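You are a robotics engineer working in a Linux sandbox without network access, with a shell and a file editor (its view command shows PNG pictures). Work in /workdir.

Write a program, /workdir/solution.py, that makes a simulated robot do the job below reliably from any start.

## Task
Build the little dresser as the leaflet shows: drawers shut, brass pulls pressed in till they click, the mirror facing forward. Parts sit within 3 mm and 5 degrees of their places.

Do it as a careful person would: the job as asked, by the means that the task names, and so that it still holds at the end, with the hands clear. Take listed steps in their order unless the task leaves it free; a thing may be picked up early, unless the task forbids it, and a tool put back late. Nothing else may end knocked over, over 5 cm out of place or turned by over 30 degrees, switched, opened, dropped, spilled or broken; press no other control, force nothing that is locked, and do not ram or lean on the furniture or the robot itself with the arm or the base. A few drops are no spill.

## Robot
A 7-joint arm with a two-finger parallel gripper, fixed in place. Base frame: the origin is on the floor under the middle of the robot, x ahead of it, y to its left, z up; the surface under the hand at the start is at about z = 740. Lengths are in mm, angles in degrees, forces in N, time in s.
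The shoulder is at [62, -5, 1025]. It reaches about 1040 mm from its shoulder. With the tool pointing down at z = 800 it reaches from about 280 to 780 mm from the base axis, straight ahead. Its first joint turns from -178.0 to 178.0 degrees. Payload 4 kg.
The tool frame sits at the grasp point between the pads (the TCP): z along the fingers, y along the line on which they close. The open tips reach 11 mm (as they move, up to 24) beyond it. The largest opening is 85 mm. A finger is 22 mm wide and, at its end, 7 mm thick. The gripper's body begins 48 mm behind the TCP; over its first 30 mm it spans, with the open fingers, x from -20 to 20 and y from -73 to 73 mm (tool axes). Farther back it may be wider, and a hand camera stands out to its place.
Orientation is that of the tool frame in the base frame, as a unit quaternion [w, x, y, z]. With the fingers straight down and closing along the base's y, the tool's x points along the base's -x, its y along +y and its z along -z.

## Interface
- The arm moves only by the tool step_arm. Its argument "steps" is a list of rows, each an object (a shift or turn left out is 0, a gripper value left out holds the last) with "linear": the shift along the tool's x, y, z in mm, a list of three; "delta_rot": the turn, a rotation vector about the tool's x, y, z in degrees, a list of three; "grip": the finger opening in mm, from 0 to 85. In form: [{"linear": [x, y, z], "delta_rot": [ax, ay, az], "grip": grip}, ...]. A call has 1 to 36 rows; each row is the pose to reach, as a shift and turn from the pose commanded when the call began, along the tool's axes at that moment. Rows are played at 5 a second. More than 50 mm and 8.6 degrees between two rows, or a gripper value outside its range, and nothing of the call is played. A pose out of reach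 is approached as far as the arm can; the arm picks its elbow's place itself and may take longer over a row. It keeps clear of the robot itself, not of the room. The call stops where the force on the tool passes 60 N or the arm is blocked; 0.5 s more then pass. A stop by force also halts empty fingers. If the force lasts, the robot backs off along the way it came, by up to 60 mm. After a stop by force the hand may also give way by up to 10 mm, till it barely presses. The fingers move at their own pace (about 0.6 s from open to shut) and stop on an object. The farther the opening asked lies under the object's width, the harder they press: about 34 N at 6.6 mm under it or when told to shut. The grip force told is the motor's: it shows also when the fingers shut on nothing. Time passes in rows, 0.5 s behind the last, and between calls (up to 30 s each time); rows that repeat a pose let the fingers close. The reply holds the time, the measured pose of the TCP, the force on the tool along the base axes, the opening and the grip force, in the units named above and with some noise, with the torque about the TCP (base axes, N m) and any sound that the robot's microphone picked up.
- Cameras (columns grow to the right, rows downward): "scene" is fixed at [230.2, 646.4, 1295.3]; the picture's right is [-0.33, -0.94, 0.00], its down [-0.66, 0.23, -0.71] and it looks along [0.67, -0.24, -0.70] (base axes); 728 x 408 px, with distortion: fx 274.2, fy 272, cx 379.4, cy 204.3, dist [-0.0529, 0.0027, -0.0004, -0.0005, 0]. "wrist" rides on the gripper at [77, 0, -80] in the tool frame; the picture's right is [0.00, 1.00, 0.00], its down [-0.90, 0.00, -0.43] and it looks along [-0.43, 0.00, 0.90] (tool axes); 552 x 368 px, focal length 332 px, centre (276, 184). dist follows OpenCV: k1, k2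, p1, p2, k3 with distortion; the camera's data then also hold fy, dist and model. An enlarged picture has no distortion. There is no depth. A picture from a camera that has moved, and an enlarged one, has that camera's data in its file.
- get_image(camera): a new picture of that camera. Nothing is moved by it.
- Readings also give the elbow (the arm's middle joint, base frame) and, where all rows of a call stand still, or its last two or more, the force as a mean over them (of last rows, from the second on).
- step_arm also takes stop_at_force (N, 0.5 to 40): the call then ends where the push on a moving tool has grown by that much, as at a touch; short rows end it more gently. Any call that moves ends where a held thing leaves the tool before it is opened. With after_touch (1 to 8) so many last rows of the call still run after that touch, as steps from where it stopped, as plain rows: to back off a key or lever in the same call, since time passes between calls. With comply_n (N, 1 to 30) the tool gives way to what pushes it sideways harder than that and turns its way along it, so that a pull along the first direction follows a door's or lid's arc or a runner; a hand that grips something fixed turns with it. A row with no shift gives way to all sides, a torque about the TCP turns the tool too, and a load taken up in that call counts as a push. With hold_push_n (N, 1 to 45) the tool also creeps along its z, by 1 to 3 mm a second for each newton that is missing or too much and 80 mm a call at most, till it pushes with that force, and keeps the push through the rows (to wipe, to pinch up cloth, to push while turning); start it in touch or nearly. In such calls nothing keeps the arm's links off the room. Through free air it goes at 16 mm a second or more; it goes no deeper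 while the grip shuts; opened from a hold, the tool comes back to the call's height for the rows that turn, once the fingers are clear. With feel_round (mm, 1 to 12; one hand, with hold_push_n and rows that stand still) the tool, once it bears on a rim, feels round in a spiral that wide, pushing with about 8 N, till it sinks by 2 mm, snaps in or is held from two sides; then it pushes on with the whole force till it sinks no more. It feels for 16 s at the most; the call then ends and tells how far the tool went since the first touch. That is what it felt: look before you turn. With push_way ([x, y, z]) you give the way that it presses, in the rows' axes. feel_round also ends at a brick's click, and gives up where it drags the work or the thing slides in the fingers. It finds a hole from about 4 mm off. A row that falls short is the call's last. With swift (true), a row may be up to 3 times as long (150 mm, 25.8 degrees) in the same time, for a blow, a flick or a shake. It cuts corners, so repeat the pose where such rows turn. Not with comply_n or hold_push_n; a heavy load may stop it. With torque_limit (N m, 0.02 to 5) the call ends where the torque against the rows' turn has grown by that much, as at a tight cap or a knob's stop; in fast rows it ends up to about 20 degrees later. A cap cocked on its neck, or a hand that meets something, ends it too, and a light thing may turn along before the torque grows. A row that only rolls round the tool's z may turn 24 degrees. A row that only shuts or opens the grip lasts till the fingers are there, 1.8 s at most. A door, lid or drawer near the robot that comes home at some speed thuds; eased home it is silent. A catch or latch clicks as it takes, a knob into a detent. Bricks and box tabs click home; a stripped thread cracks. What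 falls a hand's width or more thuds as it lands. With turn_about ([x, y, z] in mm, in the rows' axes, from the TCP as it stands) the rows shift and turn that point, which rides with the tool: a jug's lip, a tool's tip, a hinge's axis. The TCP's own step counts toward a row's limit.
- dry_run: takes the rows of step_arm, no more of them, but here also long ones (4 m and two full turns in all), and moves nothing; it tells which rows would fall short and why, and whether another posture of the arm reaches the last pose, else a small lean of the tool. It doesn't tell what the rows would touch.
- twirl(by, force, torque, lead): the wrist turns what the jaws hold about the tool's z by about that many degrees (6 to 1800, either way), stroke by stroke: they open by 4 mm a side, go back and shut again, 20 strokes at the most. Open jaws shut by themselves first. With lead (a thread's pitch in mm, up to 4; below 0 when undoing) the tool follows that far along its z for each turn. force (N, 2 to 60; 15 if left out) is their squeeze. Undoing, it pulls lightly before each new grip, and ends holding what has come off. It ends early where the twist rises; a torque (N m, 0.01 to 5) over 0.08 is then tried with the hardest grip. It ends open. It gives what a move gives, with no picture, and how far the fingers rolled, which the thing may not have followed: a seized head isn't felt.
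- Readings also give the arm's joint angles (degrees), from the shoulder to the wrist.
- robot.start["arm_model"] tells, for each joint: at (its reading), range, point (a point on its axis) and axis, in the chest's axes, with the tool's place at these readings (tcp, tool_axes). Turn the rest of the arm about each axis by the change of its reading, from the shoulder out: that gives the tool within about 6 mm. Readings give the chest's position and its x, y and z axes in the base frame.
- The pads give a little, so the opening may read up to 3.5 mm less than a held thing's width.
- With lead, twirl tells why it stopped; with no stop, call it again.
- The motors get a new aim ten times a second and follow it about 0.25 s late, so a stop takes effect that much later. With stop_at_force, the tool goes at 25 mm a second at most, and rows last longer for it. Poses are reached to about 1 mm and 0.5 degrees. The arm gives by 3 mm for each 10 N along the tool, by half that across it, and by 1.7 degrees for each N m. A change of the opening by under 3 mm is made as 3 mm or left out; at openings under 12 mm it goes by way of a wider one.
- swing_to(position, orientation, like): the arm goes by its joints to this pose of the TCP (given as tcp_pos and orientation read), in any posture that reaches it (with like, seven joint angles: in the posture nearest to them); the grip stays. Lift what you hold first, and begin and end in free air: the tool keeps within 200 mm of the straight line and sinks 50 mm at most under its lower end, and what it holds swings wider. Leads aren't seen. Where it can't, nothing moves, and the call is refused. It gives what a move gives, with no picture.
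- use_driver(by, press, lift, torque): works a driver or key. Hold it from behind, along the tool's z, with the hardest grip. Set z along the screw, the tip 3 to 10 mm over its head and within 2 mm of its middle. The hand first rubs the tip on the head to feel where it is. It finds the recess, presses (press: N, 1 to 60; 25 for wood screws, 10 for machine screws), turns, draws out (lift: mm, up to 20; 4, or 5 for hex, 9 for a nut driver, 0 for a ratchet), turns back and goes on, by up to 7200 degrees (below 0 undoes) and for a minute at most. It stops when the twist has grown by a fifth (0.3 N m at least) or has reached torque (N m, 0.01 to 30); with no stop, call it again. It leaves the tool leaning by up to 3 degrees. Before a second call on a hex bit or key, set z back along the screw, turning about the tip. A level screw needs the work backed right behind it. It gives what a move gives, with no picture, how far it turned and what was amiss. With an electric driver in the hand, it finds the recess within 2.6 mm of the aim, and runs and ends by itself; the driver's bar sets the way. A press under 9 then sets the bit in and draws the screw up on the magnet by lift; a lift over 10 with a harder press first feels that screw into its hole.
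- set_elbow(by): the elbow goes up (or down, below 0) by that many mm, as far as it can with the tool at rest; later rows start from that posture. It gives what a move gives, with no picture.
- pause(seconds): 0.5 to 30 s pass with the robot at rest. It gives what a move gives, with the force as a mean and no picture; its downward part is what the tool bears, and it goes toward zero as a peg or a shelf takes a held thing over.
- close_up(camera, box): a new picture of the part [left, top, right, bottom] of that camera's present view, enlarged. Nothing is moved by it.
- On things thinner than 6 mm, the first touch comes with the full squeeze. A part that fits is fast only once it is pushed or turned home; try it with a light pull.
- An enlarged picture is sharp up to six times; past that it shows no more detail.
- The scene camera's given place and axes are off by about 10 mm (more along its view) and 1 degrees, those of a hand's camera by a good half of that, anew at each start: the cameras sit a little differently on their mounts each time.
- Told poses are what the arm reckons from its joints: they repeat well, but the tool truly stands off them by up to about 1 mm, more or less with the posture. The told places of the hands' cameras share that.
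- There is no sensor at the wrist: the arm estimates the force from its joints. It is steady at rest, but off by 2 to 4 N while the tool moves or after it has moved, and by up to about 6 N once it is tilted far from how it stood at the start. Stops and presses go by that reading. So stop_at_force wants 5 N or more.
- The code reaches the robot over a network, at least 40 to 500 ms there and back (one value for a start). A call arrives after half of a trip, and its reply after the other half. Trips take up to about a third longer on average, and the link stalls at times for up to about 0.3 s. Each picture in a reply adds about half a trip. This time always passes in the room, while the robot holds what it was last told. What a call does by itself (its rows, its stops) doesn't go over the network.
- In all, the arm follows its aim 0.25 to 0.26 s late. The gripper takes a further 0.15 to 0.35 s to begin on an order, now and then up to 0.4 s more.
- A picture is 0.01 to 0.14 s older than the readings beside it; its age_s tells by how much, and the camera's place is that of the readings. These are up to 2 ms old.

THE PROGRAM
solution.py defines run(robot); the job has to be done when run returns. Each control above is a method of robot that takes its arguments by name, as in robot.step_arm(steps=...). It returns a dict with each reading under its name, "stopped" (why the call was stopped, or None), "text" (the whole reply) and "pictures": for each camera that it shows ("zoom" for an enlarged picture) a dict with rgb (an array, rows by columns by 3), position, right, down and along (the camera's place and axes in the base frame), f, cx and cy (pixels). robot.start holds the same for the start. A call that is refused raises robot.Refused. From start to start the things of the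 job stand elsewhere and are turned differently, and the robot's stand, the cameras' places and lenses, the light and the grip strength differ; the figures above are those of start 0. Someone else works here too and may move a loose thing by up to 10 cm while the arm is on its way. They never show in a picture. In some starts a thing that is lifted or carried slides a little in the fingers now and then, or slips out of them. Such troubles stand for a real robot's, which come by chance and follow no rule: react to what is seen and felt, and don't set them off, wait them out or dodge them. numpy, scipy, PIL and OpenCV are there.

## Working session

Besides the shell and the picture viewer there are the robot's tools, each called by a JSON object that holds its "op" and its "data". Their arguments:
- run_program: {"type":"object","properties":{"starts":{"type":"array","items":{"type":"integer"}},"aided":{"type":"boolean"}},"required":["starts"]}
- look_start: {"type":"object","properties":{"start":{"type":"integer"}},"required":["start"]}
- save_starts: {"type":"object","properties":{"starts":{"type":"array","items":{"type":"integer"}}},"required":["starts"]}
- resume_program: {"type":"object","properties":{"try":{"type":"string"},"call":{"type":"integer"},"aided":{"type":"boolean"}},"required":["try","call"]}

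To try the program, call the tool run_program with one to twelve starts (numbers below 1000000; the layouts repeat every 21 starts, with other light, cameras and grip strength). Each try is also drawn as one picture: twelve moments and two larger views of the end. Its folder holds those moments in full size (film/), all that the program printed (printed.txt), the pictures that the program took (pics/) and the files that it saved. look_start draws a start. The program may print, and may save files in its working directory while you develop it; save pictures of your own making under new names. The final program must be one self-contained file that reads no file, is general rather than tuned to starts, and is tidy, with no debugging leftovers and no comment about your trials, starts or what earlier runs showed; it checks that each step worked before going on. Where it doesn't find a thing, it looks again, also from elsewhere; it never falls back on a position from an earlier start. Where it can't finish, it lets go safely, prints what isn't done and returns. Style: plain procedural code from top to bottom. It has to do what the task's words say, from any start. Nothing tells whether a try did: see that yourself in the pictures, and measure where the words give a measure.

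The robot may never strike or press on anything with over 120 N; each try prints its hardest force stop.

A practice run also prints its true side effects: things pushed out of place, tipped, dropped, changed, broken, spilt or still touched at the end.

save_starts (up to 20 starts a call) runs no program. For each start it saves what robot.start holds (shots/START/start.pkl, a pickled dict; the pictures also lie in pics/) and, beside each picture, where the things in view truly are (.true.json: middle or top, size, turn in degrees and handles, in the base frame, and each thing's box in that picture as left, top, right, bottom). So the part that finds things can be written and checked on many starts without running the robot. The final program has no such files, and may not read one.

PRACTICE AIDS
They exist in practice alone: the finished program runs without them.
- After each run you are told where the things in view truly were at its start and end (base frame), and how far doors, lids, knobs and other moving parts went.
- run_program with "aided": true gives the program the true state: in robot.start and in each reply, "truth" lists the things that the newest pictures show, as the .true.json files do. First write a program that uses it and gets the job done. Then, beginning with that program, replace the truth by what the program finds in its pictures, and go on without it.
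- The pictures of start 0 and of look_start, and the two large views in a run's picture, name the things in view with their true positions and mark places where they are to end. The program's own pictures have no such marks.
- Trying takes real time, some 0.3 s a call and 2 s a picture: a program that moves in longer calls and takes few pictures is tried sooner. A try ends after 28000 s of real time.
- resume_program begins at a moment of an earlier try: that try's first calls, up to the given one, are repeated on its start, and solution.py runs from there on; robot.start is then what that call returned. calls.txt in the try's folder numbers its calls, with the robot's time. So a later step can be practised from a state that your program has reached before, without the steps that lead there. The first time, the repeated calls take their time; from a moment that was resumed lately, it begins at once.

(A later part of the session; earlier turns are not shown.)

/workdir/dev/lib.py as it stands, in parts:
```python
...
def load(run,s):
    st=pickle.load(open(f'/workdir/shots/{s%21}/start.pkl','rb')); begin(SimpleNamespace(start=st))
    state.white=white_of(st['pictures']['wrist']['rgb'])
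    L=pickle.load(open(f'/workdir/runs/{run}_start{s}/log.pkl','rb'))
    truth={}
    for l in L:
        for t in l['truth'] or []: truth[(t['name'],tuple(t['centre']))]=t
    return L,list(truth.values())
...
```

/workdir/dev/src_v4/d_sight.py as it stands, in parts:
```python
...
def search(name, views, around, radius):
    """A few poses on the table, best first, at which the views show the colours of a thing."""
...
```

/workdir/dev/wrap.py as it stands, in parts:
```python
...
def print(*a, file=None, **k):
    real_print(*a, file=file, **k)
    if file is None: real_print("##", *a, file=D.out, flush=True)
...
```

```bash
cd /workdir; export OMP_NUM_THREADS=1; cat > dev/t3.py <<'E'
exec(open('/workdir/dev/lib.py').read())
import os
last={}
for f in sorted(glob.glob('runs/030_start145/v_0[3-6]*')):
    T=pickle.load(open(f,'rb'))['shot'].get('truth') or []
    s=''
    for t in T:
        key=None
        if t['name']=='little drawer' and t['centre'][2]<800: key='d1'
        if t['name']=='brass pull' and 770<t['centre'][2]<800 and t['centre'][0]<420: key='p1'
        if t['name']=='mirror post' and t['centre'][1]<320 and t['centre'][0]<400: key='post1'
        if t['name']=='framed mirror': key='mirror'
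        if t['name']=='dresser plinth': key='plinth'
        if key and last.get(key)!=(t['centre'],t['tilt']):
            last[key]=(t['centre'],t['tilt']); s+=f" {key} {t['centre']} {t['tilt']}"
    if s: print(os.path.basename(f)[2:-4],s)
E
python3 dev/t3.py | head -40; sed -n '/#525 set_down/,/plan #589/p' runs/030_start145/trace.txt | grep -v "swing_to\|pause\|_parts" | grep -v "rack refine" | tail -32 | cut -c1-150
```

```text
0306_top_sight_held  plinth [340.0, 372.0, 751.0] 0 d1 [349.0, 376.0, 782.0] 90 mirror [107.0, 729.0, 796.0] 0
0352_pull1_sight_held  p1 [414.0, 403.0, 782.0] 90
0357_pull1_check  p1 [404.0, 396.0, 783.0] 90
0448_post1_sight_held  post1 [329.0, 293.0, 994.0] 0
0451_post1_sight_held  post1 [329.0, 293.0, 964.0] 0
0457_post1_check  post1 [329.0, 293.0, 947.0] 0
0499_mirror_sight_held  mirror [306.0, 357.0, 1080.0] 0
0502_mirror_sight_held  mirror [305.0, 355.0, 1052.0] 1
0503_mirror_zoom_on  mirror [305.0, 355.0, 1052.0] 0
0506_mirror_put_aside  d1 [352.0, 376.0, 782.0] 90 post1 [361.0, 289.0, 953.0] 28 mirror [357.0, 360.0, 1009.0] 31 p1 [408.0, 396.0, 783.0] 90
0514_mirror_sight_held  post1 [341.0, 290.0, 951.0] 17 mirror [205.0, 646.0, 850.0] 31
0518_mirror_sight_held  mirror [205.0, 647.0, 834.0] 31
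0522_mirror_sight_held  mirror [204.0, 647.0, 834.0] 31
0526_mirror_sight_held  mirror [207.0, 650.0, 832.0] 27
0531_mirror_put_aside  mirror [200.0, 636.0, 876.0] 28
0534_mirror_sight_held  mirror [100.0, 721.0, 852.0] 28
0538_mirror_sight_held  mirror [101.0, 721.0, 833.0] 28
0542_mirror_sight_held  mirror [101.0, 721.0, 833.0] 29
0546_mirror_sight_held  mirror [101.0, 721.0, 833.0] 28
0553_mirror_put_aside  mirror [94.0, 706.0, 874.0] 16
0556_mirror_sight_held  mirror [215.0, 657.0, 854.0] 16
0557_mirror_zoom_on  mirror [215.0, 658.0, 854.0] 16
0561_mirror_sight_held  mirror [213.0, 657.0, 831.0] 18
0562_mirror_zoom_on  mirror [213.0, 657.0, 832.0] 18
0567_mirror_sight_held  mirror [213.0, 658.0, 831.0] 17
0573_mirror_sight_held  mirror [214.0, 659.0, 831.0] 17
0586_mirror_views_from  mirror [208.0, 650.0, 796.0] 0
0607_mirror_sight_held  mirror [309.0, 348.0, 1080.0] 0
0610_mirror_sight_held  mirror [307.0, 353.0, 1056.0] 0
0613_mirror_sight_held  mirror [307.0, 354.0, 999.0] 1
0619_mirror_sight_held  post1 [340.0, 290.0, 952.0] 15 mirror [309.0, 354.0, 979.0] 0
0625_mirror_check  post1 [339.0, 291.0, 952.0] 15 mirror [306.0, 357.0, 967.0] 7
-- slid mirror [ 0.4  0.   1.1  0.   9.6 -0. ]
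 #548 set_down [ 3.3 -1.4  8.2] at [103.3, 722.1, 865.7] F [0 2 2] w 8.0  
!#549 wriggle [ 4.3 -0.1  5.6] at [103.3, 722.1, 865.4] F [0 0 1] w 8.0 stopped in row 7: touch 
!#550 set_down [15.6 -2.2 24.7] at [103.0, 722.1, 865.3] F [0 0 0] w 8.0 stopped in row 6: touch 
 #551 set_down [-3.4 -1.6 -6.3] at [105.0, 721.1, 872.1] F [-1 -1 -3] w 8.0  
## At the mirror: the mirror could not be set down.
-- recover #551 lost [] held mirror
 #552 withdraw [  0.  -0. -50.] at [90.9, 699.8, 914.8] F [ 1  1 -2] w 8.0  
 v557 mirror t_held 0.59/208 0.1 -0.3 0.7 0.6 0.8 0.3 e 0.8 -1.5 -10.4 -0.2 tilt 16
 #558 set_down [14.3  1.4 25.3] at [210.9, 652.9, 866.2] F [1 1 0] w 8.0  
!#559 set_down [14.  -0.3 25.3] at [210.6, 653.6, 853.9] F [0 1 2] w 8.0 stopped in row 15: touch 
 #560 set_down [ -8.6  -0.6 -17. ] at [211.1, 651.8, 872.4] F [0 1 0] w 8.0  
 v562 mirror t_held 0.60/203 0.0 -0.3 0.4 0.8 0.4 0.2 e 2.2 -1.4 -10.9 -0.8 tilt 18
 #563 set_down [3.7 0.7 6.5] at [210.2, 652.6, 867.2] F [0 0 2] w 8.0  
!#564 wriggle [ 3.6 -0.1  6. ] at [210.1, 653.3, 866.5] F [ 0  0 -1] w 8.0 stopped in row 28: touch 
!#565 set_down [14.6 -1.5 25.6] at [209.9, 653.1, 866.5] F [ 1 -1  0] w 8.0 stopped in row 5: touch 
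 #566 set_down [-3.  -1.  -5.5] at [210.9, 652.9, 872.0] F [ 0  2 -2] w 8.0  
 v568 mirror t_held 0.58/197 -0.0 -0.2 0.2 0.6 0.6 0.1 e 1.9 -1.4 -10.0 -0.1 tilt 17
 #569 set_down [3.6 0.1 5.2] at [209.7, 652.6, 867.0] F [2 2 0] w 8.0  
!#570 wriggle [ 3.8 -0.1  5.9] at [209.7, 653.0, 866.2] F [0 1 0] w 8.0 stopped in row 16: touch 
!#571 set_down [13.9 -1.6 25.5] at [209.5, 652.9, 866.1] F [0 1 0] w 8.0 stopped in row 6: touch 
 #572 set_down [-3.4 -1.4 -5.4] at [211.8, 653.0, 872.4] F [-1  2 -1] w 8.0  
 v574 mirror t_held 0.61/199 0.1 -0.3 0.6 0.5 0.4 0.2 e 0.9 -1.5 -9.8 -0.1 tilt 17
 #575 set_down [3.8 0.6 5. ] at [210.4, 652.5, 865.6] F [ 0  2 -1] w 8.0  
 #576 wriggle [ 4.  -0.1  5.8] at [210.7, 651.5, 859.1] F [-1  1 -1] w 8.0  
 #577 wriggle [-1.1 -1.1  2.7] at [212.4, 653.3, 856.7] F [ 0  1 -2] w 8.0  
!#578 set_down [10.7  0.9 16.7] at [211.3, 653.2, 853.1] F [1 2 1] w 8.0 stopped in row 9: touch 
 #579 set_down [-0.3  0.  -0.6] at [211.3, 653.2, 853.6] F [ 1  3 -1] w 8.0  
 #580 let_go g30 at [211.3, 653.2, 853.7] F [1 3 0] w 30.4  
 #581 let_go [  0.   0. -75.] at [192.6, 622.7, 919.1] F [-1  0  0] w 30.4  
 v589 plinth refine 0.87/514 -1.1 0.4 -0.6 -0.0 -0.2 -0.2 e -1.1 0.3 0.4 0.2
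-- plan #589 mirror -6 w8 tool [-27.   0. 100.   0. 160.   0.]  1s
```

```bash
cd /workdir; sed -n '/^== pull 1/,/placed pull 1/p' runs/030_start135/trace.txt | grep -v "swing_to\|pause\|_parts" | head -34 | cut -c1-150; echo;  sed -n '/^== drawer 1/,/placed drawer 1/p' runs/030_start138/trace.txt | grep -v "swing_to\|pause\|_parts" | head -30 | cut -c1-150; cat runs/0[23]*/trace.txt | grep resser | grep -v plinth | python3 -c "
import sys,re,numpy as np
d={}
for l in sys.stdin:
    m=re.search(r'v\d+ (.*?) resser ([\d.]+)/(\d+)',l)
    if int(m[3])>40: d.setdefault(m[1].rstrip(' 123'),[]).append(float(m[2]))
for k,v in d.items(): print(k,len(v),np.sort(v)[:8],np.percentile(v,(5,50)))"
```

```text
== pull 1 from call 268, real 1415 s
-- plan #268 pull 1 -46 w15.999999999999998 tool [ -0.  -8.  24. 121. 121. -13.] rest None [ 468. -238.  748.] tilt 0 9s
 #269 take g60 at [456.8, -26.4, 1007.4] F [ 1 -1 -1] w 60.3  
 v274 pull holder refine 0.93/152 -0.9 0.4 0.3 -0.0 0.0 0.1 e -1.7 0.3 0.3 0.0
   brass 1.00
 v274 pull 1 True e -1.2 0.6 0.3 0.0
 #275 take g30.0 at [615.7, -120.5, 852.3] F [-1 -1  0] w 29.6  
 #276 take [-0.5 -0.2 54.7] at [603.2, -118.8, 798.8] F [ 1 -1  1] w 29.6  
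 #277 take [ 0.3 -0.  21.5] at [599.5, -117.6, 777.8] F [ 2 -1  0] w 29.6  
 #278 take g0 at [599.6, -117.6, 777.9] F [ 2 -1  0] w 15.9  
 #279 lift [ -6.2  -0.  -29.3] at [599.7, -117.7, 807.5] F [ 1 -1  0] w 15.9  
 #285 set_down [ 6.2 -0.  29.4] at [475.0, -241.9, 775.6] F [2 0 1] w 15.9  
!#286 set_down [ 1.5 -0.   7.3] at [474.7, -241.7, 771.0] F [1 0 2] w 15.9 stopped in row 9: touch 
 #287 set_down [-0.1  0.  -0.7] at [474.8, -241.8, 771.9] F [1 0 1] w 15.9  
 #288 let_go g30.0 at [474.8, -241.8, 771.9] F [1 0 1] w 29.6  
 #289 let_go [  0.  -0. -75.] at [461.2, -234.1, 845.1] F [ 0 -1 -1] w 29.6  
-- plan #289 pull 1 -18 w16 tool [   0.  -22.   20. -112.  112.   28.]  0s
 #290 take g60 at [461.2, -234.1, 845.0] F [ 0 -1 -1] w 59.6  
 v296 fit_pull 0.08 [1.2 0.  0.  0.  0.  0.3] e 0.9 -0.4 0.0 0.3
   brass 0.98
 v296 pull 1 True e 0.9 -0.4 0.0 0.3
 #297 take g26 at [517.5, -266.7, 833.8] F [1 0 0] w 25.9  
 #298 take [-0.5 -0.6 55. ] at [495.4, -253.2, 785.5] F [ 2 -3  2] w 25.5  
 #299 take [ 0.7  0.  21.3] at [486.8, -248.4, 766.1] F [ 2 -1  2] w 25.5  
 #300 take g0 at [486.8, -248.4, 766.2] F [ 3 -1  0] w 0.0  
 #301 take g26 at [486.8, -248.4, 766.2] F [ 3 -1  0] w 25.9  
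 #302 take [ -0.7  -0.  -76.3] at [517.5, -266.0, 834.7] F [ 1 -2  0] w 25.9  
## At the pull 1: the fingers missed the pull 1.
-- recover #302 lost [] held None
 #303 withdraw g30 at [517.5, -266.0, 834.6] F [ 1 -2  0] w 30.0  
 v311 plinth refine 0.79/582 -0.6 1.1 -0.0 -0.1 -0.1 0.0 e 0.4 -0.8 1.0 -0.1
-- plan #311 pull 1 -24 w16 tool [   0.  -22.   20. -112.  112.   28.]  0s
 #312 take g60 at [509.8, 93.3, 1072.7] F [ 3 -1 -1] w 59.9  
 v318 fit_pull inf [-0.  0.  0.  0.  0. -0.] e 47.8 -30.0 0.0 -11.7

== drawer 1 from call 148, real 988 s
-- plan #148 drawer 3 -6 w9 tool [ 10.  -4.  35. 180.   0.   0.] rest None [ 500. -241.  740.] tilt 0 9s
 #149 take g60 at [375.4, 114.7, 953.7] F [ 0 -1 -2] w 60.1  
 v153 drawer 3 refine 0.84/337 0.1 -0.2 -0.0 -0.2 0.2 0.0 e -0.3 -0.1 -0.2 -0.2
 #154 take g25 at [407.2, -220.6, 850.2] F [ 2 -2 -1] w 25.0  
!#155 take [ 0.4 -0.3 55.3] at [407.6, -220.8, 804.4] F [0 0 2] w 25.0 stopped in row 12: touch 
 #156 take [ -0.2   0.8 -45.6] at [406.1, -220.4, 849.8] F [-2  1  1] w 25.0  
## At the drawer 1: the fingers were stopped on their way to the drawer 3.
-- recover #156 lost [] held None
 #157 withdraw g30 at [406.1, -220.4, 849.8] F [-2  1  1] w 30.0  
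 v164 plinth refine 0.74/678 -0.2 0.0 -1.0 -0.0 0.0 -0.1 e -0.6 -0.2 0.0 0.1
-- plan #164 drawer 3 -6 w9 tool [-10.  -4.  35.   0. 180.   0.] rest None [ 500. -241.  740.] tilt 0 9s
 #165 take g60 at [380.3, 185.1, 1072.6] F [ 1 -2  1] w 60.1  
 v169 drawer 3 refine 0.31/377 3.1 12.6 -0.9 -0.1 -0.1 3.4 e 94.6 -0.0 -1.1 0.2
-- plan #173 drawer 3 -7 w9 tool [ 10.  -4.  35. 180.   0.   0.] rest None [278. 202. 740.] tilt 0 9s
 #174 take g60 at [456.7, -212.6, 1135.7] F [-1 -2  0] w 60.1  
 v177 drawer 3 refine 0.84/340 1.1 -0.1 0.4 -0.2 0.2 0.0 e 0.0 -0.2 0.2 0.4
 #178 take g25 at [419.0, -129.0, 848.5] F [0 0 2] w 25.0  
 #179 take [ 1.2 -0.2 53.4] at [419.4, -130.7, 795.1] F [0 1 1] w 25.0  
 #180 take [-0.  0. 20.] at [419.4, -130.5, 775.7] F [ 0 -1  2] w 25.0  
 #181 take g0 at [419.5, -130.5, 775.8] F [ 0 -1  1] w 9.0  
 #182 lift [  0.   0. -60.] at [420.1, -130.8, 835.4] F [-1  0  0] w 9.0  
 v188 drawer 3 t_held 0.99/263 0.4 -0.0 0.9 -0.3 0.3 -0.0 e -0.4 0.4 -1.2 -0.2
 #189 set_down [-0.2 -0.2 29. ] at [288.7, 197.2, 781.4] F [1 0 2] w 9.0  
!#190 set_down [0.  0.  8.7] at [288.9, 196.8, 775.6] F [-1 -1  2] w 9.0 stopped in row 10: touch 
 #191 set_down [-0.  -0.  -0.7] at [288.8, 196.7, 776.1] F [-1 -1  1] w 9.0  
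 #192 let_go g25 at [288.9, 196.7, 776.2] F [ 0 -1  2] w 25.0  
 #193 let_go [  0.   0. -75.] at [289.2, 196.3, 850.9] F [-1 -1 -1] w 25.0  
-- plan #193 drawer 1 -10 w9 tool [ -20.   -4.   35.   -0. -155.   -0.]  0s
 v199 plinth resser 0.80/537 0.8 0.6 -0.4 0.2 -0.3 0.3 e 0.3 0.4 -0.4 0.4Traceback (most recent call last):
  File "<string>", line 6, in <module>
    if int(m[3])>40: d.setdefault(m[1].rstrip(' 123'),[]).append(float(m[2]))
           ~^^^
TypeError: 'NoneType' object is not subscriptable
```

```bash
cd /workdir; wc -l src/*.py; cat src/a_head.py src/b_parts.py
```

```text
    76 src/a_head.py
   112 src/b_parts.py
   318 src/c_arm.py
   415 src/d_sight.py
   299 src/dd_loose.py
   192 src/e_round.py
   559 src/f_plan.py
   515 src/g_job.py
  2486 total
"""Builds the little dresser from its kit, step by step as the leaflet shows.

Every thing of the kit has a model made of boxes.  The hand camera finds the things by their
colours and measures them by their edges; the same boxes keep the arm's ways clear.
Lengths are in mm, angles in degrees, forces in N.  A pose is a 4x4 matrix.
"""
from copy import deepcopy
from functools import cache
from itertools import product
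from types import SimpleNamespace

import cv2
import numpy as np
from scipy.optimize import least_squares
from scipy.spatial.transform import Rotation


class Trouble(Exception):
    """A step could not be done."""


class Impasse(Trouble):
    """A trouble that is likely to be the same at the next try."""


# ---------------------------------------------------------------- poses

def pose(shift=(0, 0, 0), turn=(0, 0, 0)):
    """The pose with this shift and rotation vector."""
    result = np.eye(4)
    result[:3, :3] = cv2.Rodrigues(np.radians(np.asarray(turn, float)))[0]
    result[:3, 3] = shift
    return result


def shift(x=0, y=0, z=0):
    return pose((x, y, z))


def turn(x=0, y=0, z=0):
    return pose(turn=(x, y, z))


def inverse(frame):
    return np.linalg.inv(frame)


def apply(frame, points):
    return np.asarray(points, float) @ frame[:3, :3].T + frame[:3, 3]


def offset(start, end):
    """The shift and rotation vector, in the axes of `start`, that lead from there to `end`."""
    step = inverse(start) @ end
    return np.r_[step[:3, 3], Rotation.from_matrix(step[:3, :3]).as_rotvec(degrees=True)]


def moved(frame, by):
    return frame @ pose(by[:3], by[3:])


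def apart(start, end):
    """The distance and the angle between two poses."""
    by = offset(start, end)
    return np.linalg.norm(by[:3]), np.linalg.norm(by[3:])


def bearing(vector):
    return np.degrees(np.arctan2(vector[1], vector[0]))


def downward(heading=0, lean=0):
    """Fingers down, the camera's side towards `heading`, the tips swung that way by `lean`."""
    return turn(z=heading) @ turn(x=180) @ turn(y=lean)


# ---------------------------------------------------------------- the kit

GREY, GREEN, RED, PALE, PURPLE, BRASS, GLASS = range(7)


def block(x0, x1, y0, y1, z0, z1, colour, holes=()):
    """A box less its holes, as rows of x0, x1, y0, y1, z0, z1 and colour."""
    boxes = [[*sorted((x0, x1)), *sorted((y0, y1)), z0, z1, colour]]
    for hole in holes:
        hole = np.sort(np.reshape(hole, (3, 2))).ravel()
        rest = []
        for box in boxes:
            if any(hole[i] >= box[i + 1] or hole[i + 1] <= box[i] for i in (0, 2, 4)):
                rest.append(box)
                continue
            for i in (4, 2, 0):
                if hole[i] > box[i]:
                    rest.append(box[:i + 1] + [hole[i]] + box[i + 2:])
                    box[i] = hole[i]
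                if hole[i + 1] < box[i + 1]:
                    rest.append(box[:i] + [hole[i + 1]] + box[i + 1:])
                    box[i + 1] = hole[i + 1]
        boxes = rest
    return boxes


def rod(radius, y0, y1, colour):
    """A round rod along y, as a stack of boxes."""
    levels = radius * np.array([-1, -0.82, -0.45, 0.45, 0.82, 1])
    return [[-half, half, y0, y1, low, high, colour] for low, high, half
            in zip(levels, levels[1:], radius * np.array([0.4, 0.77, 1, 0.77, 0.4]))]


def side_panel(inward):
    return (block(-5, 5, -56, 64, 0, 128, RED, [(0, 6 * inward, 50.3, 57.3, -1, 129)])
            + block(-5, 5, -48, 48, -14, 0, RED) + block(-5, 5, -38, 38, 128, 133, RED)
            + block(-3, 3, -36, 36, 133, 135, RED)
            + block(5 * inward, 12 * inward, -53.5, 47, 37, 42, PALE)
            + block(5 * inward, 12 * inward, -53.5, 47, 79, 84, PALE))


# In a part's own frame x runs along the dresser's width, y to its back and z up.
BOXES = {kind: np.array(boxes, float) for kind, boxes in {
    "plinth": block(-108, 108, -70, 70, -20, 0, GREEN,
                    [(x - 5.5, x + 5.5, -48.5, 48.5, -15, 1) for x in (-90.25, 90.25)]),
    "left side": side_panel(1),
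    "right side": side_panel(-1),
    "back": block(-89.5, 89.5, -3, 3, 0, 127, PALE),
    "drawer": block(-93.7, 93.7, -9, 0, 0, 40, RED) + block(-78, 78, 0, 97, 0, 4, PURPLE)
    + block(-84, 84, 0, 103, 0, 32.4, PALE, [(-78, 78, -1, 97, -1, 33)]),
    "top": block(-105.8, 105.8, -69, 69, 0, 20, RED,
                 [(x - 6.5, x + 6.5, 30.5, 43.5, 8, 21) for x in (-70, 70)])
    + block(-43, 43, -11, 11, 20, 36, PURPLE),
    "pull": rod(8, -14, 0, BRASS) + block(-2.7, 2.7, 0, 8, -2.7, 2.7, BRASS),
    "post": block(-4.7, 4.7, -4.7, 4.7, 0, 1.5, RED) + block(-6, 6, -6, 6, 1.5, 78, RED)
    + block(-6, 6, -7.5, 7.5, 78, 98, RED, [(-7, 7, -3.5, 3.5, 84, 99)]),
    "mirror": block(-61, 61, -4, 4, 0, 100, RED, [(-55, 55, -5, -3, 6, 94)])
    + block(-55, 55, -4, -3, 6, 94, GLASS)
    + block(-79, -61, -3, 3, 56, 68, BRASS) + block(61, 79, -3, 3, 56, 68, BRASS),
    "rack": block(-120, 120, -98, 98, 0, 20, PALE,
                  [(x - half, x + half, -93, 93, 6, 21)
                   for x, half in ((96, 5.85), (32, 5.85), (-32, 4), (-96, 5))]),
    "post holder": block(-45, 45, -20, 20, 0, 16, PALE,
                         [(x - 6.9, x + 6.9, -6.9, 6.9, 4, 17) for x in (-25, 25)]),
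    "pull holder": block(-60, 60, -18, 18, 0, 12, PALE,
                         [(x - 8.35, x + 8.35, -12, 3.3, 7, 13) for x in (-40, 0, 40)]),
    "leaflet": block(-210, 210, 0, 12, 0, 297, GREY) + block(50, 148, -1, 0, 18, 83, RED)
    + block(-128, -78, -1, 0, 22, 65, RED) + block(-185, -120, -1, 0, 210, 238, GREEN),
}.items()}

# How the things that stand free rest on the table.
RESTING = {"plinth": shift(z=22), "leaflet": shift(z=7) @ turn(x=-30)}

# Where the parts wait in their stands, and where they go on the plinth.
STOCK = {
    "rack": {"right side": shift(96, -2, 20), "left side": shift(32, -2, 20),
             "back": pose((-32, 0, 6), (0, 0, 90)), "mirror": pose((-96, 0, 6), (0, 0, 90))},
    "post holder": {"post 1": shift(-25, 0, 4), "post 2": shift(25, 0, 4)},
    "pull holder": {"pull 1": shift(-40, 3, 15), "pull 2": shift(0, 3, 15),
                    "pull 3": shift(40, 3, 15)},
}
LEVELS = (0, 42, 84)
PLACES = {"plinth": np.eye(4), "left side": shift(x=-90.25), "right side": shift(x=90.25),
          "back": shift(y=53.8), "top": shift(z=128), "mirror": shift(0, 37, 164),
          "post 1": shift(-70, 37, 136), "post 2": shift(70, 37, 136),
          **{f"drawer {i + 1}": shift(0, -56, z) for i, z in enumerate(LEVELS)},
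          **{f"pull {i + 1}": shift(0, -65, z + 20.6) for i, z in enumerate(LEVELS)}}


def kind_of(name):
    return name.rstrip(" 123")


def boxes_of(name):
    return BOXES[kind_of(name)]


def corners_of(name, frame=np.eye(4)):
    """The corners of a thing's bounding box."""
    boxes = boxes_of(name)
    return apply(frame, list(product(*zip(boxes[:, 0:6:2].min(0), boxes[:, 1:6:2].max(0)))))


def middle_of(name, frame=np.eye(4)):
    return corners_of(name, frame).mean(0)


def bulk_of(name):
    """The area of the largest face of a thing's bounding box."""
    return np.sort(np.ptp(corners_of(name), axis=0))[1:].prod()
```

```bash
cd /workdir; cat src/c_arm.py
```

```text
# ---------------------------------------------------------------- the arm and its ways

UPPER_ARM, FOREARM, HAND = 420.8, 314.4, 309.5
LOWEST = np.array([-175, -126, -175, 12, -175, -117, -175])
HIGHEST = np.array([175, 126, 175, 145, 175, 117, 175])
MAST = np.array([-110, 175])
SWIVELS = np.arange(-80.0, 81, 10)
MOUNT = shift(77, 0, -80) @ turn(y=-25.5) @ turn(z=90)

state = SimpleNamespace()


def begin(robot):
    """Sets up what the program knows at the start."""
    state.robot = robot
    state.reply = robot.start
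    state.aim = measured()
    state.opening = 85
    state.shoulder = np.array(robot.start["chest position"]) + (60, 0, 0)
    state.table = 740.0
    state.camera_error = np.eye(4)
    state.unseen = 220
    state.poses = {}
    state.riders = {"plinth": {}, **deepcopy(STOCK)}
    state.stances = {name: np.eye(4) for name in PLACES}
    state.lost = {}
    state.sounds = ""
    state.doubt = 0
    state.balks = []
    state.held = None
    state.random = np.random.default_rng(0)


def measured():
    w, x, y, z = state.reply["orientation"]
    return pose(state.reply["tcp_pos"], Rotation.from_quat((x, y, z, w)).as_rotvec(degrees=True))


def tips(opening):
    """How far the finger tips stand out beyond the TCP."""
    return np.sqrt(57.15 ** 2 - (opening / 2 - 5.5) ** 2) - 32.7


@cache
def hand_boxes(opening):
    pad, tip = opening / 2, tips(opening)
    boxes = (block(-20, 20, -73, 73, -78, tip - 62, GREY) + block(-30, 30, -66, 66, -100, -78, GREY)
             + block(-38, 38, -38, 38, -160, -100, GREY) + block(-46, 46, -46, 46, -355, -160, GREY)
             + block(0, 88, -46, 46, -170, -128, GREY) + block(-56, -30, -22, 22, -122, -80, GREY))
    for side in (-1, 1):
        boxes += (block(-11, 11, side * pad, side * (pad + 8), tip - 20, tip, GREY)
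                  + block(-13.5, 13.5, side * pad, side * (pad + 20), tip - 38, tip - 20, GREY)
                  + block(-19.5, 19.5, side * pad, side * min(pad + 42, 74), tip - 62, tip - 38, GREY))
    return np.array(boxes + block(38, 100, -22, 22, -115, -68, GREY))


@cache
def hand_corners(opening):
    return np.concatenate([list(product(*box[:6].reshape(3, 2))) for box in hand_boxes(opening)])


def about(axis, angles):
    return Rotation.from_euler(axis, np.reshape(angles, (-1, 1))).as_matrix()


def links(joints):
    """The axes of the upper arm and of the forearm for rows of joint angles."""
    q = np.radians(np.atleast_2d(joints)).T
    upper = about("z", q[0]) @ about("y", q[1])
    return upper, upper @ about("z", -q[2]) @ about("y", q[3])


def tool_at(joints):
    """The tool's poses for rows of joint angles."""
    q = np.radians(np.atleast_2d(joints)).T
    upper, fore = links(joints)
    hand = fore @ about("z", -q[4]) @ about("y", q[5]) @ about("z", np.pi - q[6])
    tools = np.tile(np.eye(4), (len(hand), 1, 1))
    tools[:, :3, :3] = hand
    tools[:, :3, 3] = state.shoulder + (UPPER_ARM * upper + FOREARM * fore + HAND * hand)[:, :, 2]
    return tools


def off_mast(joints):
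    """How far the arm's middle line stays from the mast on the robot's stand."""
    upper, fore = links(joints)
    elbow = UPPER_ARM * upper[:, None, :2, 2]
    shares = np.linspace(0, 1, 9)[:, None]
    line = np.concatenate([shares * elbow, elbow + shares * FOREARM * fore[:, None, :2, 2]], 1)
    return np.linalg.norm(line - MAST, axis=2).min(1)


def joints_for(tool):
    """The joint angles for a pose, a row for each swivel, and their margins to the limits."""
    wrist = tool[:3, 3] - HAND * tool[:3, 2] - state.shoulder
    bend = (wrist @ wrist - UPPER_ARM ** 2 - FOREARM ** 2) / (2 * UPPER_ARM * FOREARM)
    q3 = np.radians(SWIVELS)
    q4 = np.full(len(q3), np.arccos(np.clip(bend, -1, 1)))
    x, y = FOREARM * np.sin(q4) * np.cos(q3), -FOREARM * np.sin(q4) * np.sin(q3)
    z = UPPER_ARM + FOREARM * np.cos(q4)
    out = np.sqrt(np.maximum(x ** 2 + z ** 2 - wrist[2] ** 2, 0))
    q2 = np.arctan2(out, wrist[2]) - np.arctan2(x, z)
    q1 = np.arctan2(wrist[1], wrist[0]) - np.arctan2(y, out)
    shoulder = np.degrees([q1, q2, q3, q4]).T
    hand = links(shoulder)[1].transpose(0, 2, 1) @ tool[:3, :3]
    q5 = -np.arctan2(hand[:, 1, 2], hand[:, 0, 2])
    q6 = np.arccos(np.clip(hand[:, 2, 2], -1, 1))
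    q7 = np.arctan2(hand[:, 2, 1], hand[:, 2, 0])
    joints = np.c_[shoulder, np.degrees([q5, q6, q7]).T]
    margin = np.minimum.reduce([np.minimum(joints - LOWEST, HIGHEST - joints).min(1), joints[:, 5],
                                (out - 100) / 4, (off_mast(joints) - 90) / 2])
    return joints, margin - 30 * max(bend - 1, 0)


def posture(*tools):
    """The joint angles for the first pose, in the swivel that suits all the poses, and its ease."""
    joints, margins = zip(*(joints_for(tool) for tool in tools))
    ease = np.minimum(np.min(margins, 0), 25) - 0.08 * np.abs(SWIVELS)
    ease[np.ptp(joints, axis=0).max(1) > 120] = -99
    best = ease.argmax()
    return joints[0][best], ease[best]


def solids(frames, boxes):
    """The middles, axes and half sizes of the boxes at each of the frames."""
    frames = np.reshape(frames, (-1, 4, 4))
    low, high = boxes[:, 0:6:2], boxes[:, 1:6:2]
    middles = (low + high) / 2 @ frames[:, :3, :3].transpose(0, 2, 1) + frames[:, None, :3, 3]
    return (middles.reshape(-1, 3), np.repeat(frames[:, :3, :3], len(boxes), 0),
            np.tile((high - low) / 2, (len(frames), 1)))


def joined(*many):
    """Several sets of solids as one."""
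    return [np.concatenate(column) for column in zip(*many)]


def obstacles(without=()):
    """The table, the robot's foot and all known things but the held one."""
    fixed = block(*(state.shoulder[[0, 0, 1, 1]] + (-60, 60, -60, 60)), 0, 1090, GREY)
    if "table" not in without:
        fixed += block(-2000, 2000, -2000, 2000, 0, state.table + state.unseen, GREY)
    return joined(solids(np.eye(4), np.array(fixed)),
                  *(solids(frame, boxes_of(name)) for name, frame in state.poses.items()
                    if name != state.held and name not in without))


def clearance(frames, boxes, others):
    """For each frame, how far the boxes stay from the other solids; told up to 40 mm."""
    middle, axes, half = solids(frames, boxes)
    gaps = np.full(len(middle), 40.0)
    local = np.einsum("ijk,jkl->ijl", middle[:, None] - others[0], others[1])
    rough = np.linalg.norm(np.maximum(np.abs(local) - others[2], 0), axis=2)
    i, j = np.nonzero(rough - np.linalg.norm(half, axis=1)[:, None] < 40)
    own = axes[i].transpose(0, 2, 1) @ others[1][j]
    plain = np.broadcast_to(np.eye(3), own.shape)
    across = np.cross(own[:, :, None], plain[:, None]).reshape(-1, 9, 3)
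    across[np.linalg.norm(across, axis=2) < 1e-3] = (0, 0, 1)
    across /= np.linalg.norm(across, axis=2, keepdims=True)
    ways = np.concatenate([own, plain, across], 1)
    room = (np.abs(ways @ local[i, j, :, None]) - np.abs(ways) @ others[2][j, :, None]
            - np.abs(ways @ own.transpose(0, 2, 1)) @ half[i, :, None])
    np.minimum.at(gaps, i, room.max((1, 2)))
    return gaps.reshape(-1, len(boxes)).min(1)


def room_along(tools, others):
    """The clearance of the hand and of what it holds at each of these poses."""
    gaps = clearance(tools, hand_boxes(state.opening), others)
    if state.held:
        gaps = np.minimum(gaps, clearance(tools @ state.grasp, boxes_of(state.held), others))
    return gaps


def lose(name, frame):
    """Notes that a part is missing, and where it last was."""
    state.lost[name] = middle_of(name, frame)
    for table in (state.poses, state.stances, *state.riders.values()):
        table.pop(name, None)


def heed(reply, aim):
    """Takes in the reply to a move; tells whether the move ran to its end."""
    state.reply = reply
    state.sounds += str(reply.get("heard", ""))
    state.aim = measured() if reply["stopped"] else aim
    if state.held and (reply["gripper_width"] < state.hold.width - 4.5
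                       or "left the tool" in str(reply["stopped"])):
        name, state.held = state.held, None
        lose(name, state.aim @ state.grasp)
        raise Trouble(f"the {name} slipped out of the fingers")
    return not reply["stopped"]


def settle():
    heed(state.robot.pause(seconds=0.6), state.aim)


def grip(opening):
    """Opens or shuts the fingers with the tool at rest; tells how wide they stand then."""
    heed(state.robot.step_arm(steps=3 * [{"grip": opening}]), state.aim)
    state.opening = max(opening, state.reply["gripper_width"])
    return state.reply["gripper_width"]


def follow(tools, **options):
    """Moves the tool through these poses, one a row; tells whether nothing stopped it."""
    for first in range(0, len(tools), 33):
        batch = list(tools[first:first + 33])
        steps = [offset(state.aim, tool) for tool in batch + 2 * batch[-1:]]
        rows = [{"linear": list(by[:3]), "delta_rot": list(by[3:])} for by in steps]
        if not heed(state.robot.step_arm(steps=rows, **options), batch[-1]):
            return False
    return True


def slide(goal, pace=20.0, **options):
    """Moves the tool straight to a pose, `pace` mm a row; tells whether nothing stopped it."""
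    by = offset(state.aim, goal)
    count = int(max(np.linalg.norm(by[:3]) / pace, np.linalg.norm(by[3:]) / 4) + 1)
    return follow([moved(state.aim, by * (i + 1) / count) for i in range(count)], **options)


def creep(goal, force, pace=2.0):
    """Moves straight and slowly till the tool is there or meets this force; tells what is left."""
    slide(goal, pace, stop_at_force=force)
    return apart(measured(), goal)[0]


def waypoint(tool, height, reach):
    """The pose raised to a height and drawn in to a reach."""
    result = tool.copy()
    out = tool[:2, 3] - state.shoulder[:2]
    result[:2, 3] -= out * max(1 - reach / np.linalg.norm(out), 0)
    result[2, 3] = max(tool[2, 3], height)
    return result


def routes(start, end):
    """Lists of postures that lead from one posture to another, the plainest first."""
    def raised(joints, height, reach):
        options, margins = joints_for(waypoint(tool_at(joints)[0], height, reach))
        cost = np.abs(options - joints).max(1) - 3 * np.minimum(margins, 10)
        return [options[cost.argmin()]] if margins[cost.argmin()] > 3 else []

    def ladder(joints, height):
        rungs = np.arange(tool_at(joints)[0, 2, 3] + 50, height - 20, 50)
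        return [above for rung in rungs for above in raised(joints, rung, 1000)]

    levels = list(product((820, 870, 930, 1000, 1070, 1140, 1210), (800, 600, 500, 420)))
    found = [[start, end], [start, np.r_[(start[0] + end[0]) / 2, 20, 0, 80, 0, 70, (start[6] + end[6]) / 2], end]]
    for level in levels:
        first, last = raised(start, *level), raised(end, *level)
        found += [[start, *first, *last, end]] if first and last else []
        found += [[start, *one, end] for one in (first, last) if one]
    yield from sorted(found, key=lambda way: np.linalg.norm(np.diff(way, axis=0), axis=1).sum())
    for level in levels:
        yield [start, *ladder(start, level[0]), *raised(start, *level),
               *raised(end, *level), *ladder(end, level[0])[::-1], end]
    for first, last in product((10, 25, 40), repeat=2):
        yield [start, start - first * np.eye(7)[1], end - last * np.eye(7)[1], end]


def route(start, end):
    """Postures that lead from one to the other, as clear of all things as can be."""
    others = obstacles()
    ends = tool_at([start, end])
    gaps = room_along(ends, others)
    best, best_share = None, 0.1
    for way in routes(start, end):
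        path = np.concatenate([np.linspace(a, b, int(np.abs(b - a).max() / 2.5) + 3)
                               for a, b in zip(way, way[1:])])
        if off_mast(path).min() < min(88, off_mast(start)[0] - 5):
            continue
        tools = tool_at(path)
        gone = np.linalg.norm(tools[:, None, :3, 3] - ends[:, :3, 3], axis=2)
        need = np.clip((0.7 * gaps + 0.15 * gone).min(1), 3, 35)
        share = (room_along(tools, others) / need).min()
        if share > best_share + 0.05 * (best is not None and len(way) > len(best)):
            best, best_share = way, share
        if share >= 1:
            break
    return best


def swing(tool, joints):
    """Moves to a nearby pose by the joints, or else straight."""
    x, y, z, w = Rotation.from_matrix(tool[:3, :3]).as_quat()
    try:
        reply = state.robot.swing_to(position=list(tool[:3, 3]), orientation=[w, x, y, z],
                                     like=list(joints))
        arrived = heed(reply, tool)
    except state.robot.Refused:
        arrived = slide(tool)
    if not arrived:
        raise Trouble(f"the arm was stopped on its way: {state.reply['stopped']}")


def travel(goal, *later):
    """Takes the tool through free air to a pose, in a posture that also reaches the later ones.

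    Tells whether there was a clear way.
    """
    end, ease = posture(goal, *later)
    way = route(np.array(state.reply["joint angles"]), end) if ease > 0 else None
    if way is None:
        return False
    stops = []
    for a, b in zip(way, way[1:]):
        count = int(np.ceil(np.abs((b - a) / (40, 30, 40, 40, 40, 40, 90)).max() - 0.05))
        stops += list(np.linspace(a, b, count + 1)[1:])
    for joints in stops[:-1]:
        swing(tool_at(joints)[0], joints)
    swing(goal, end)
    settle()
    return True
```

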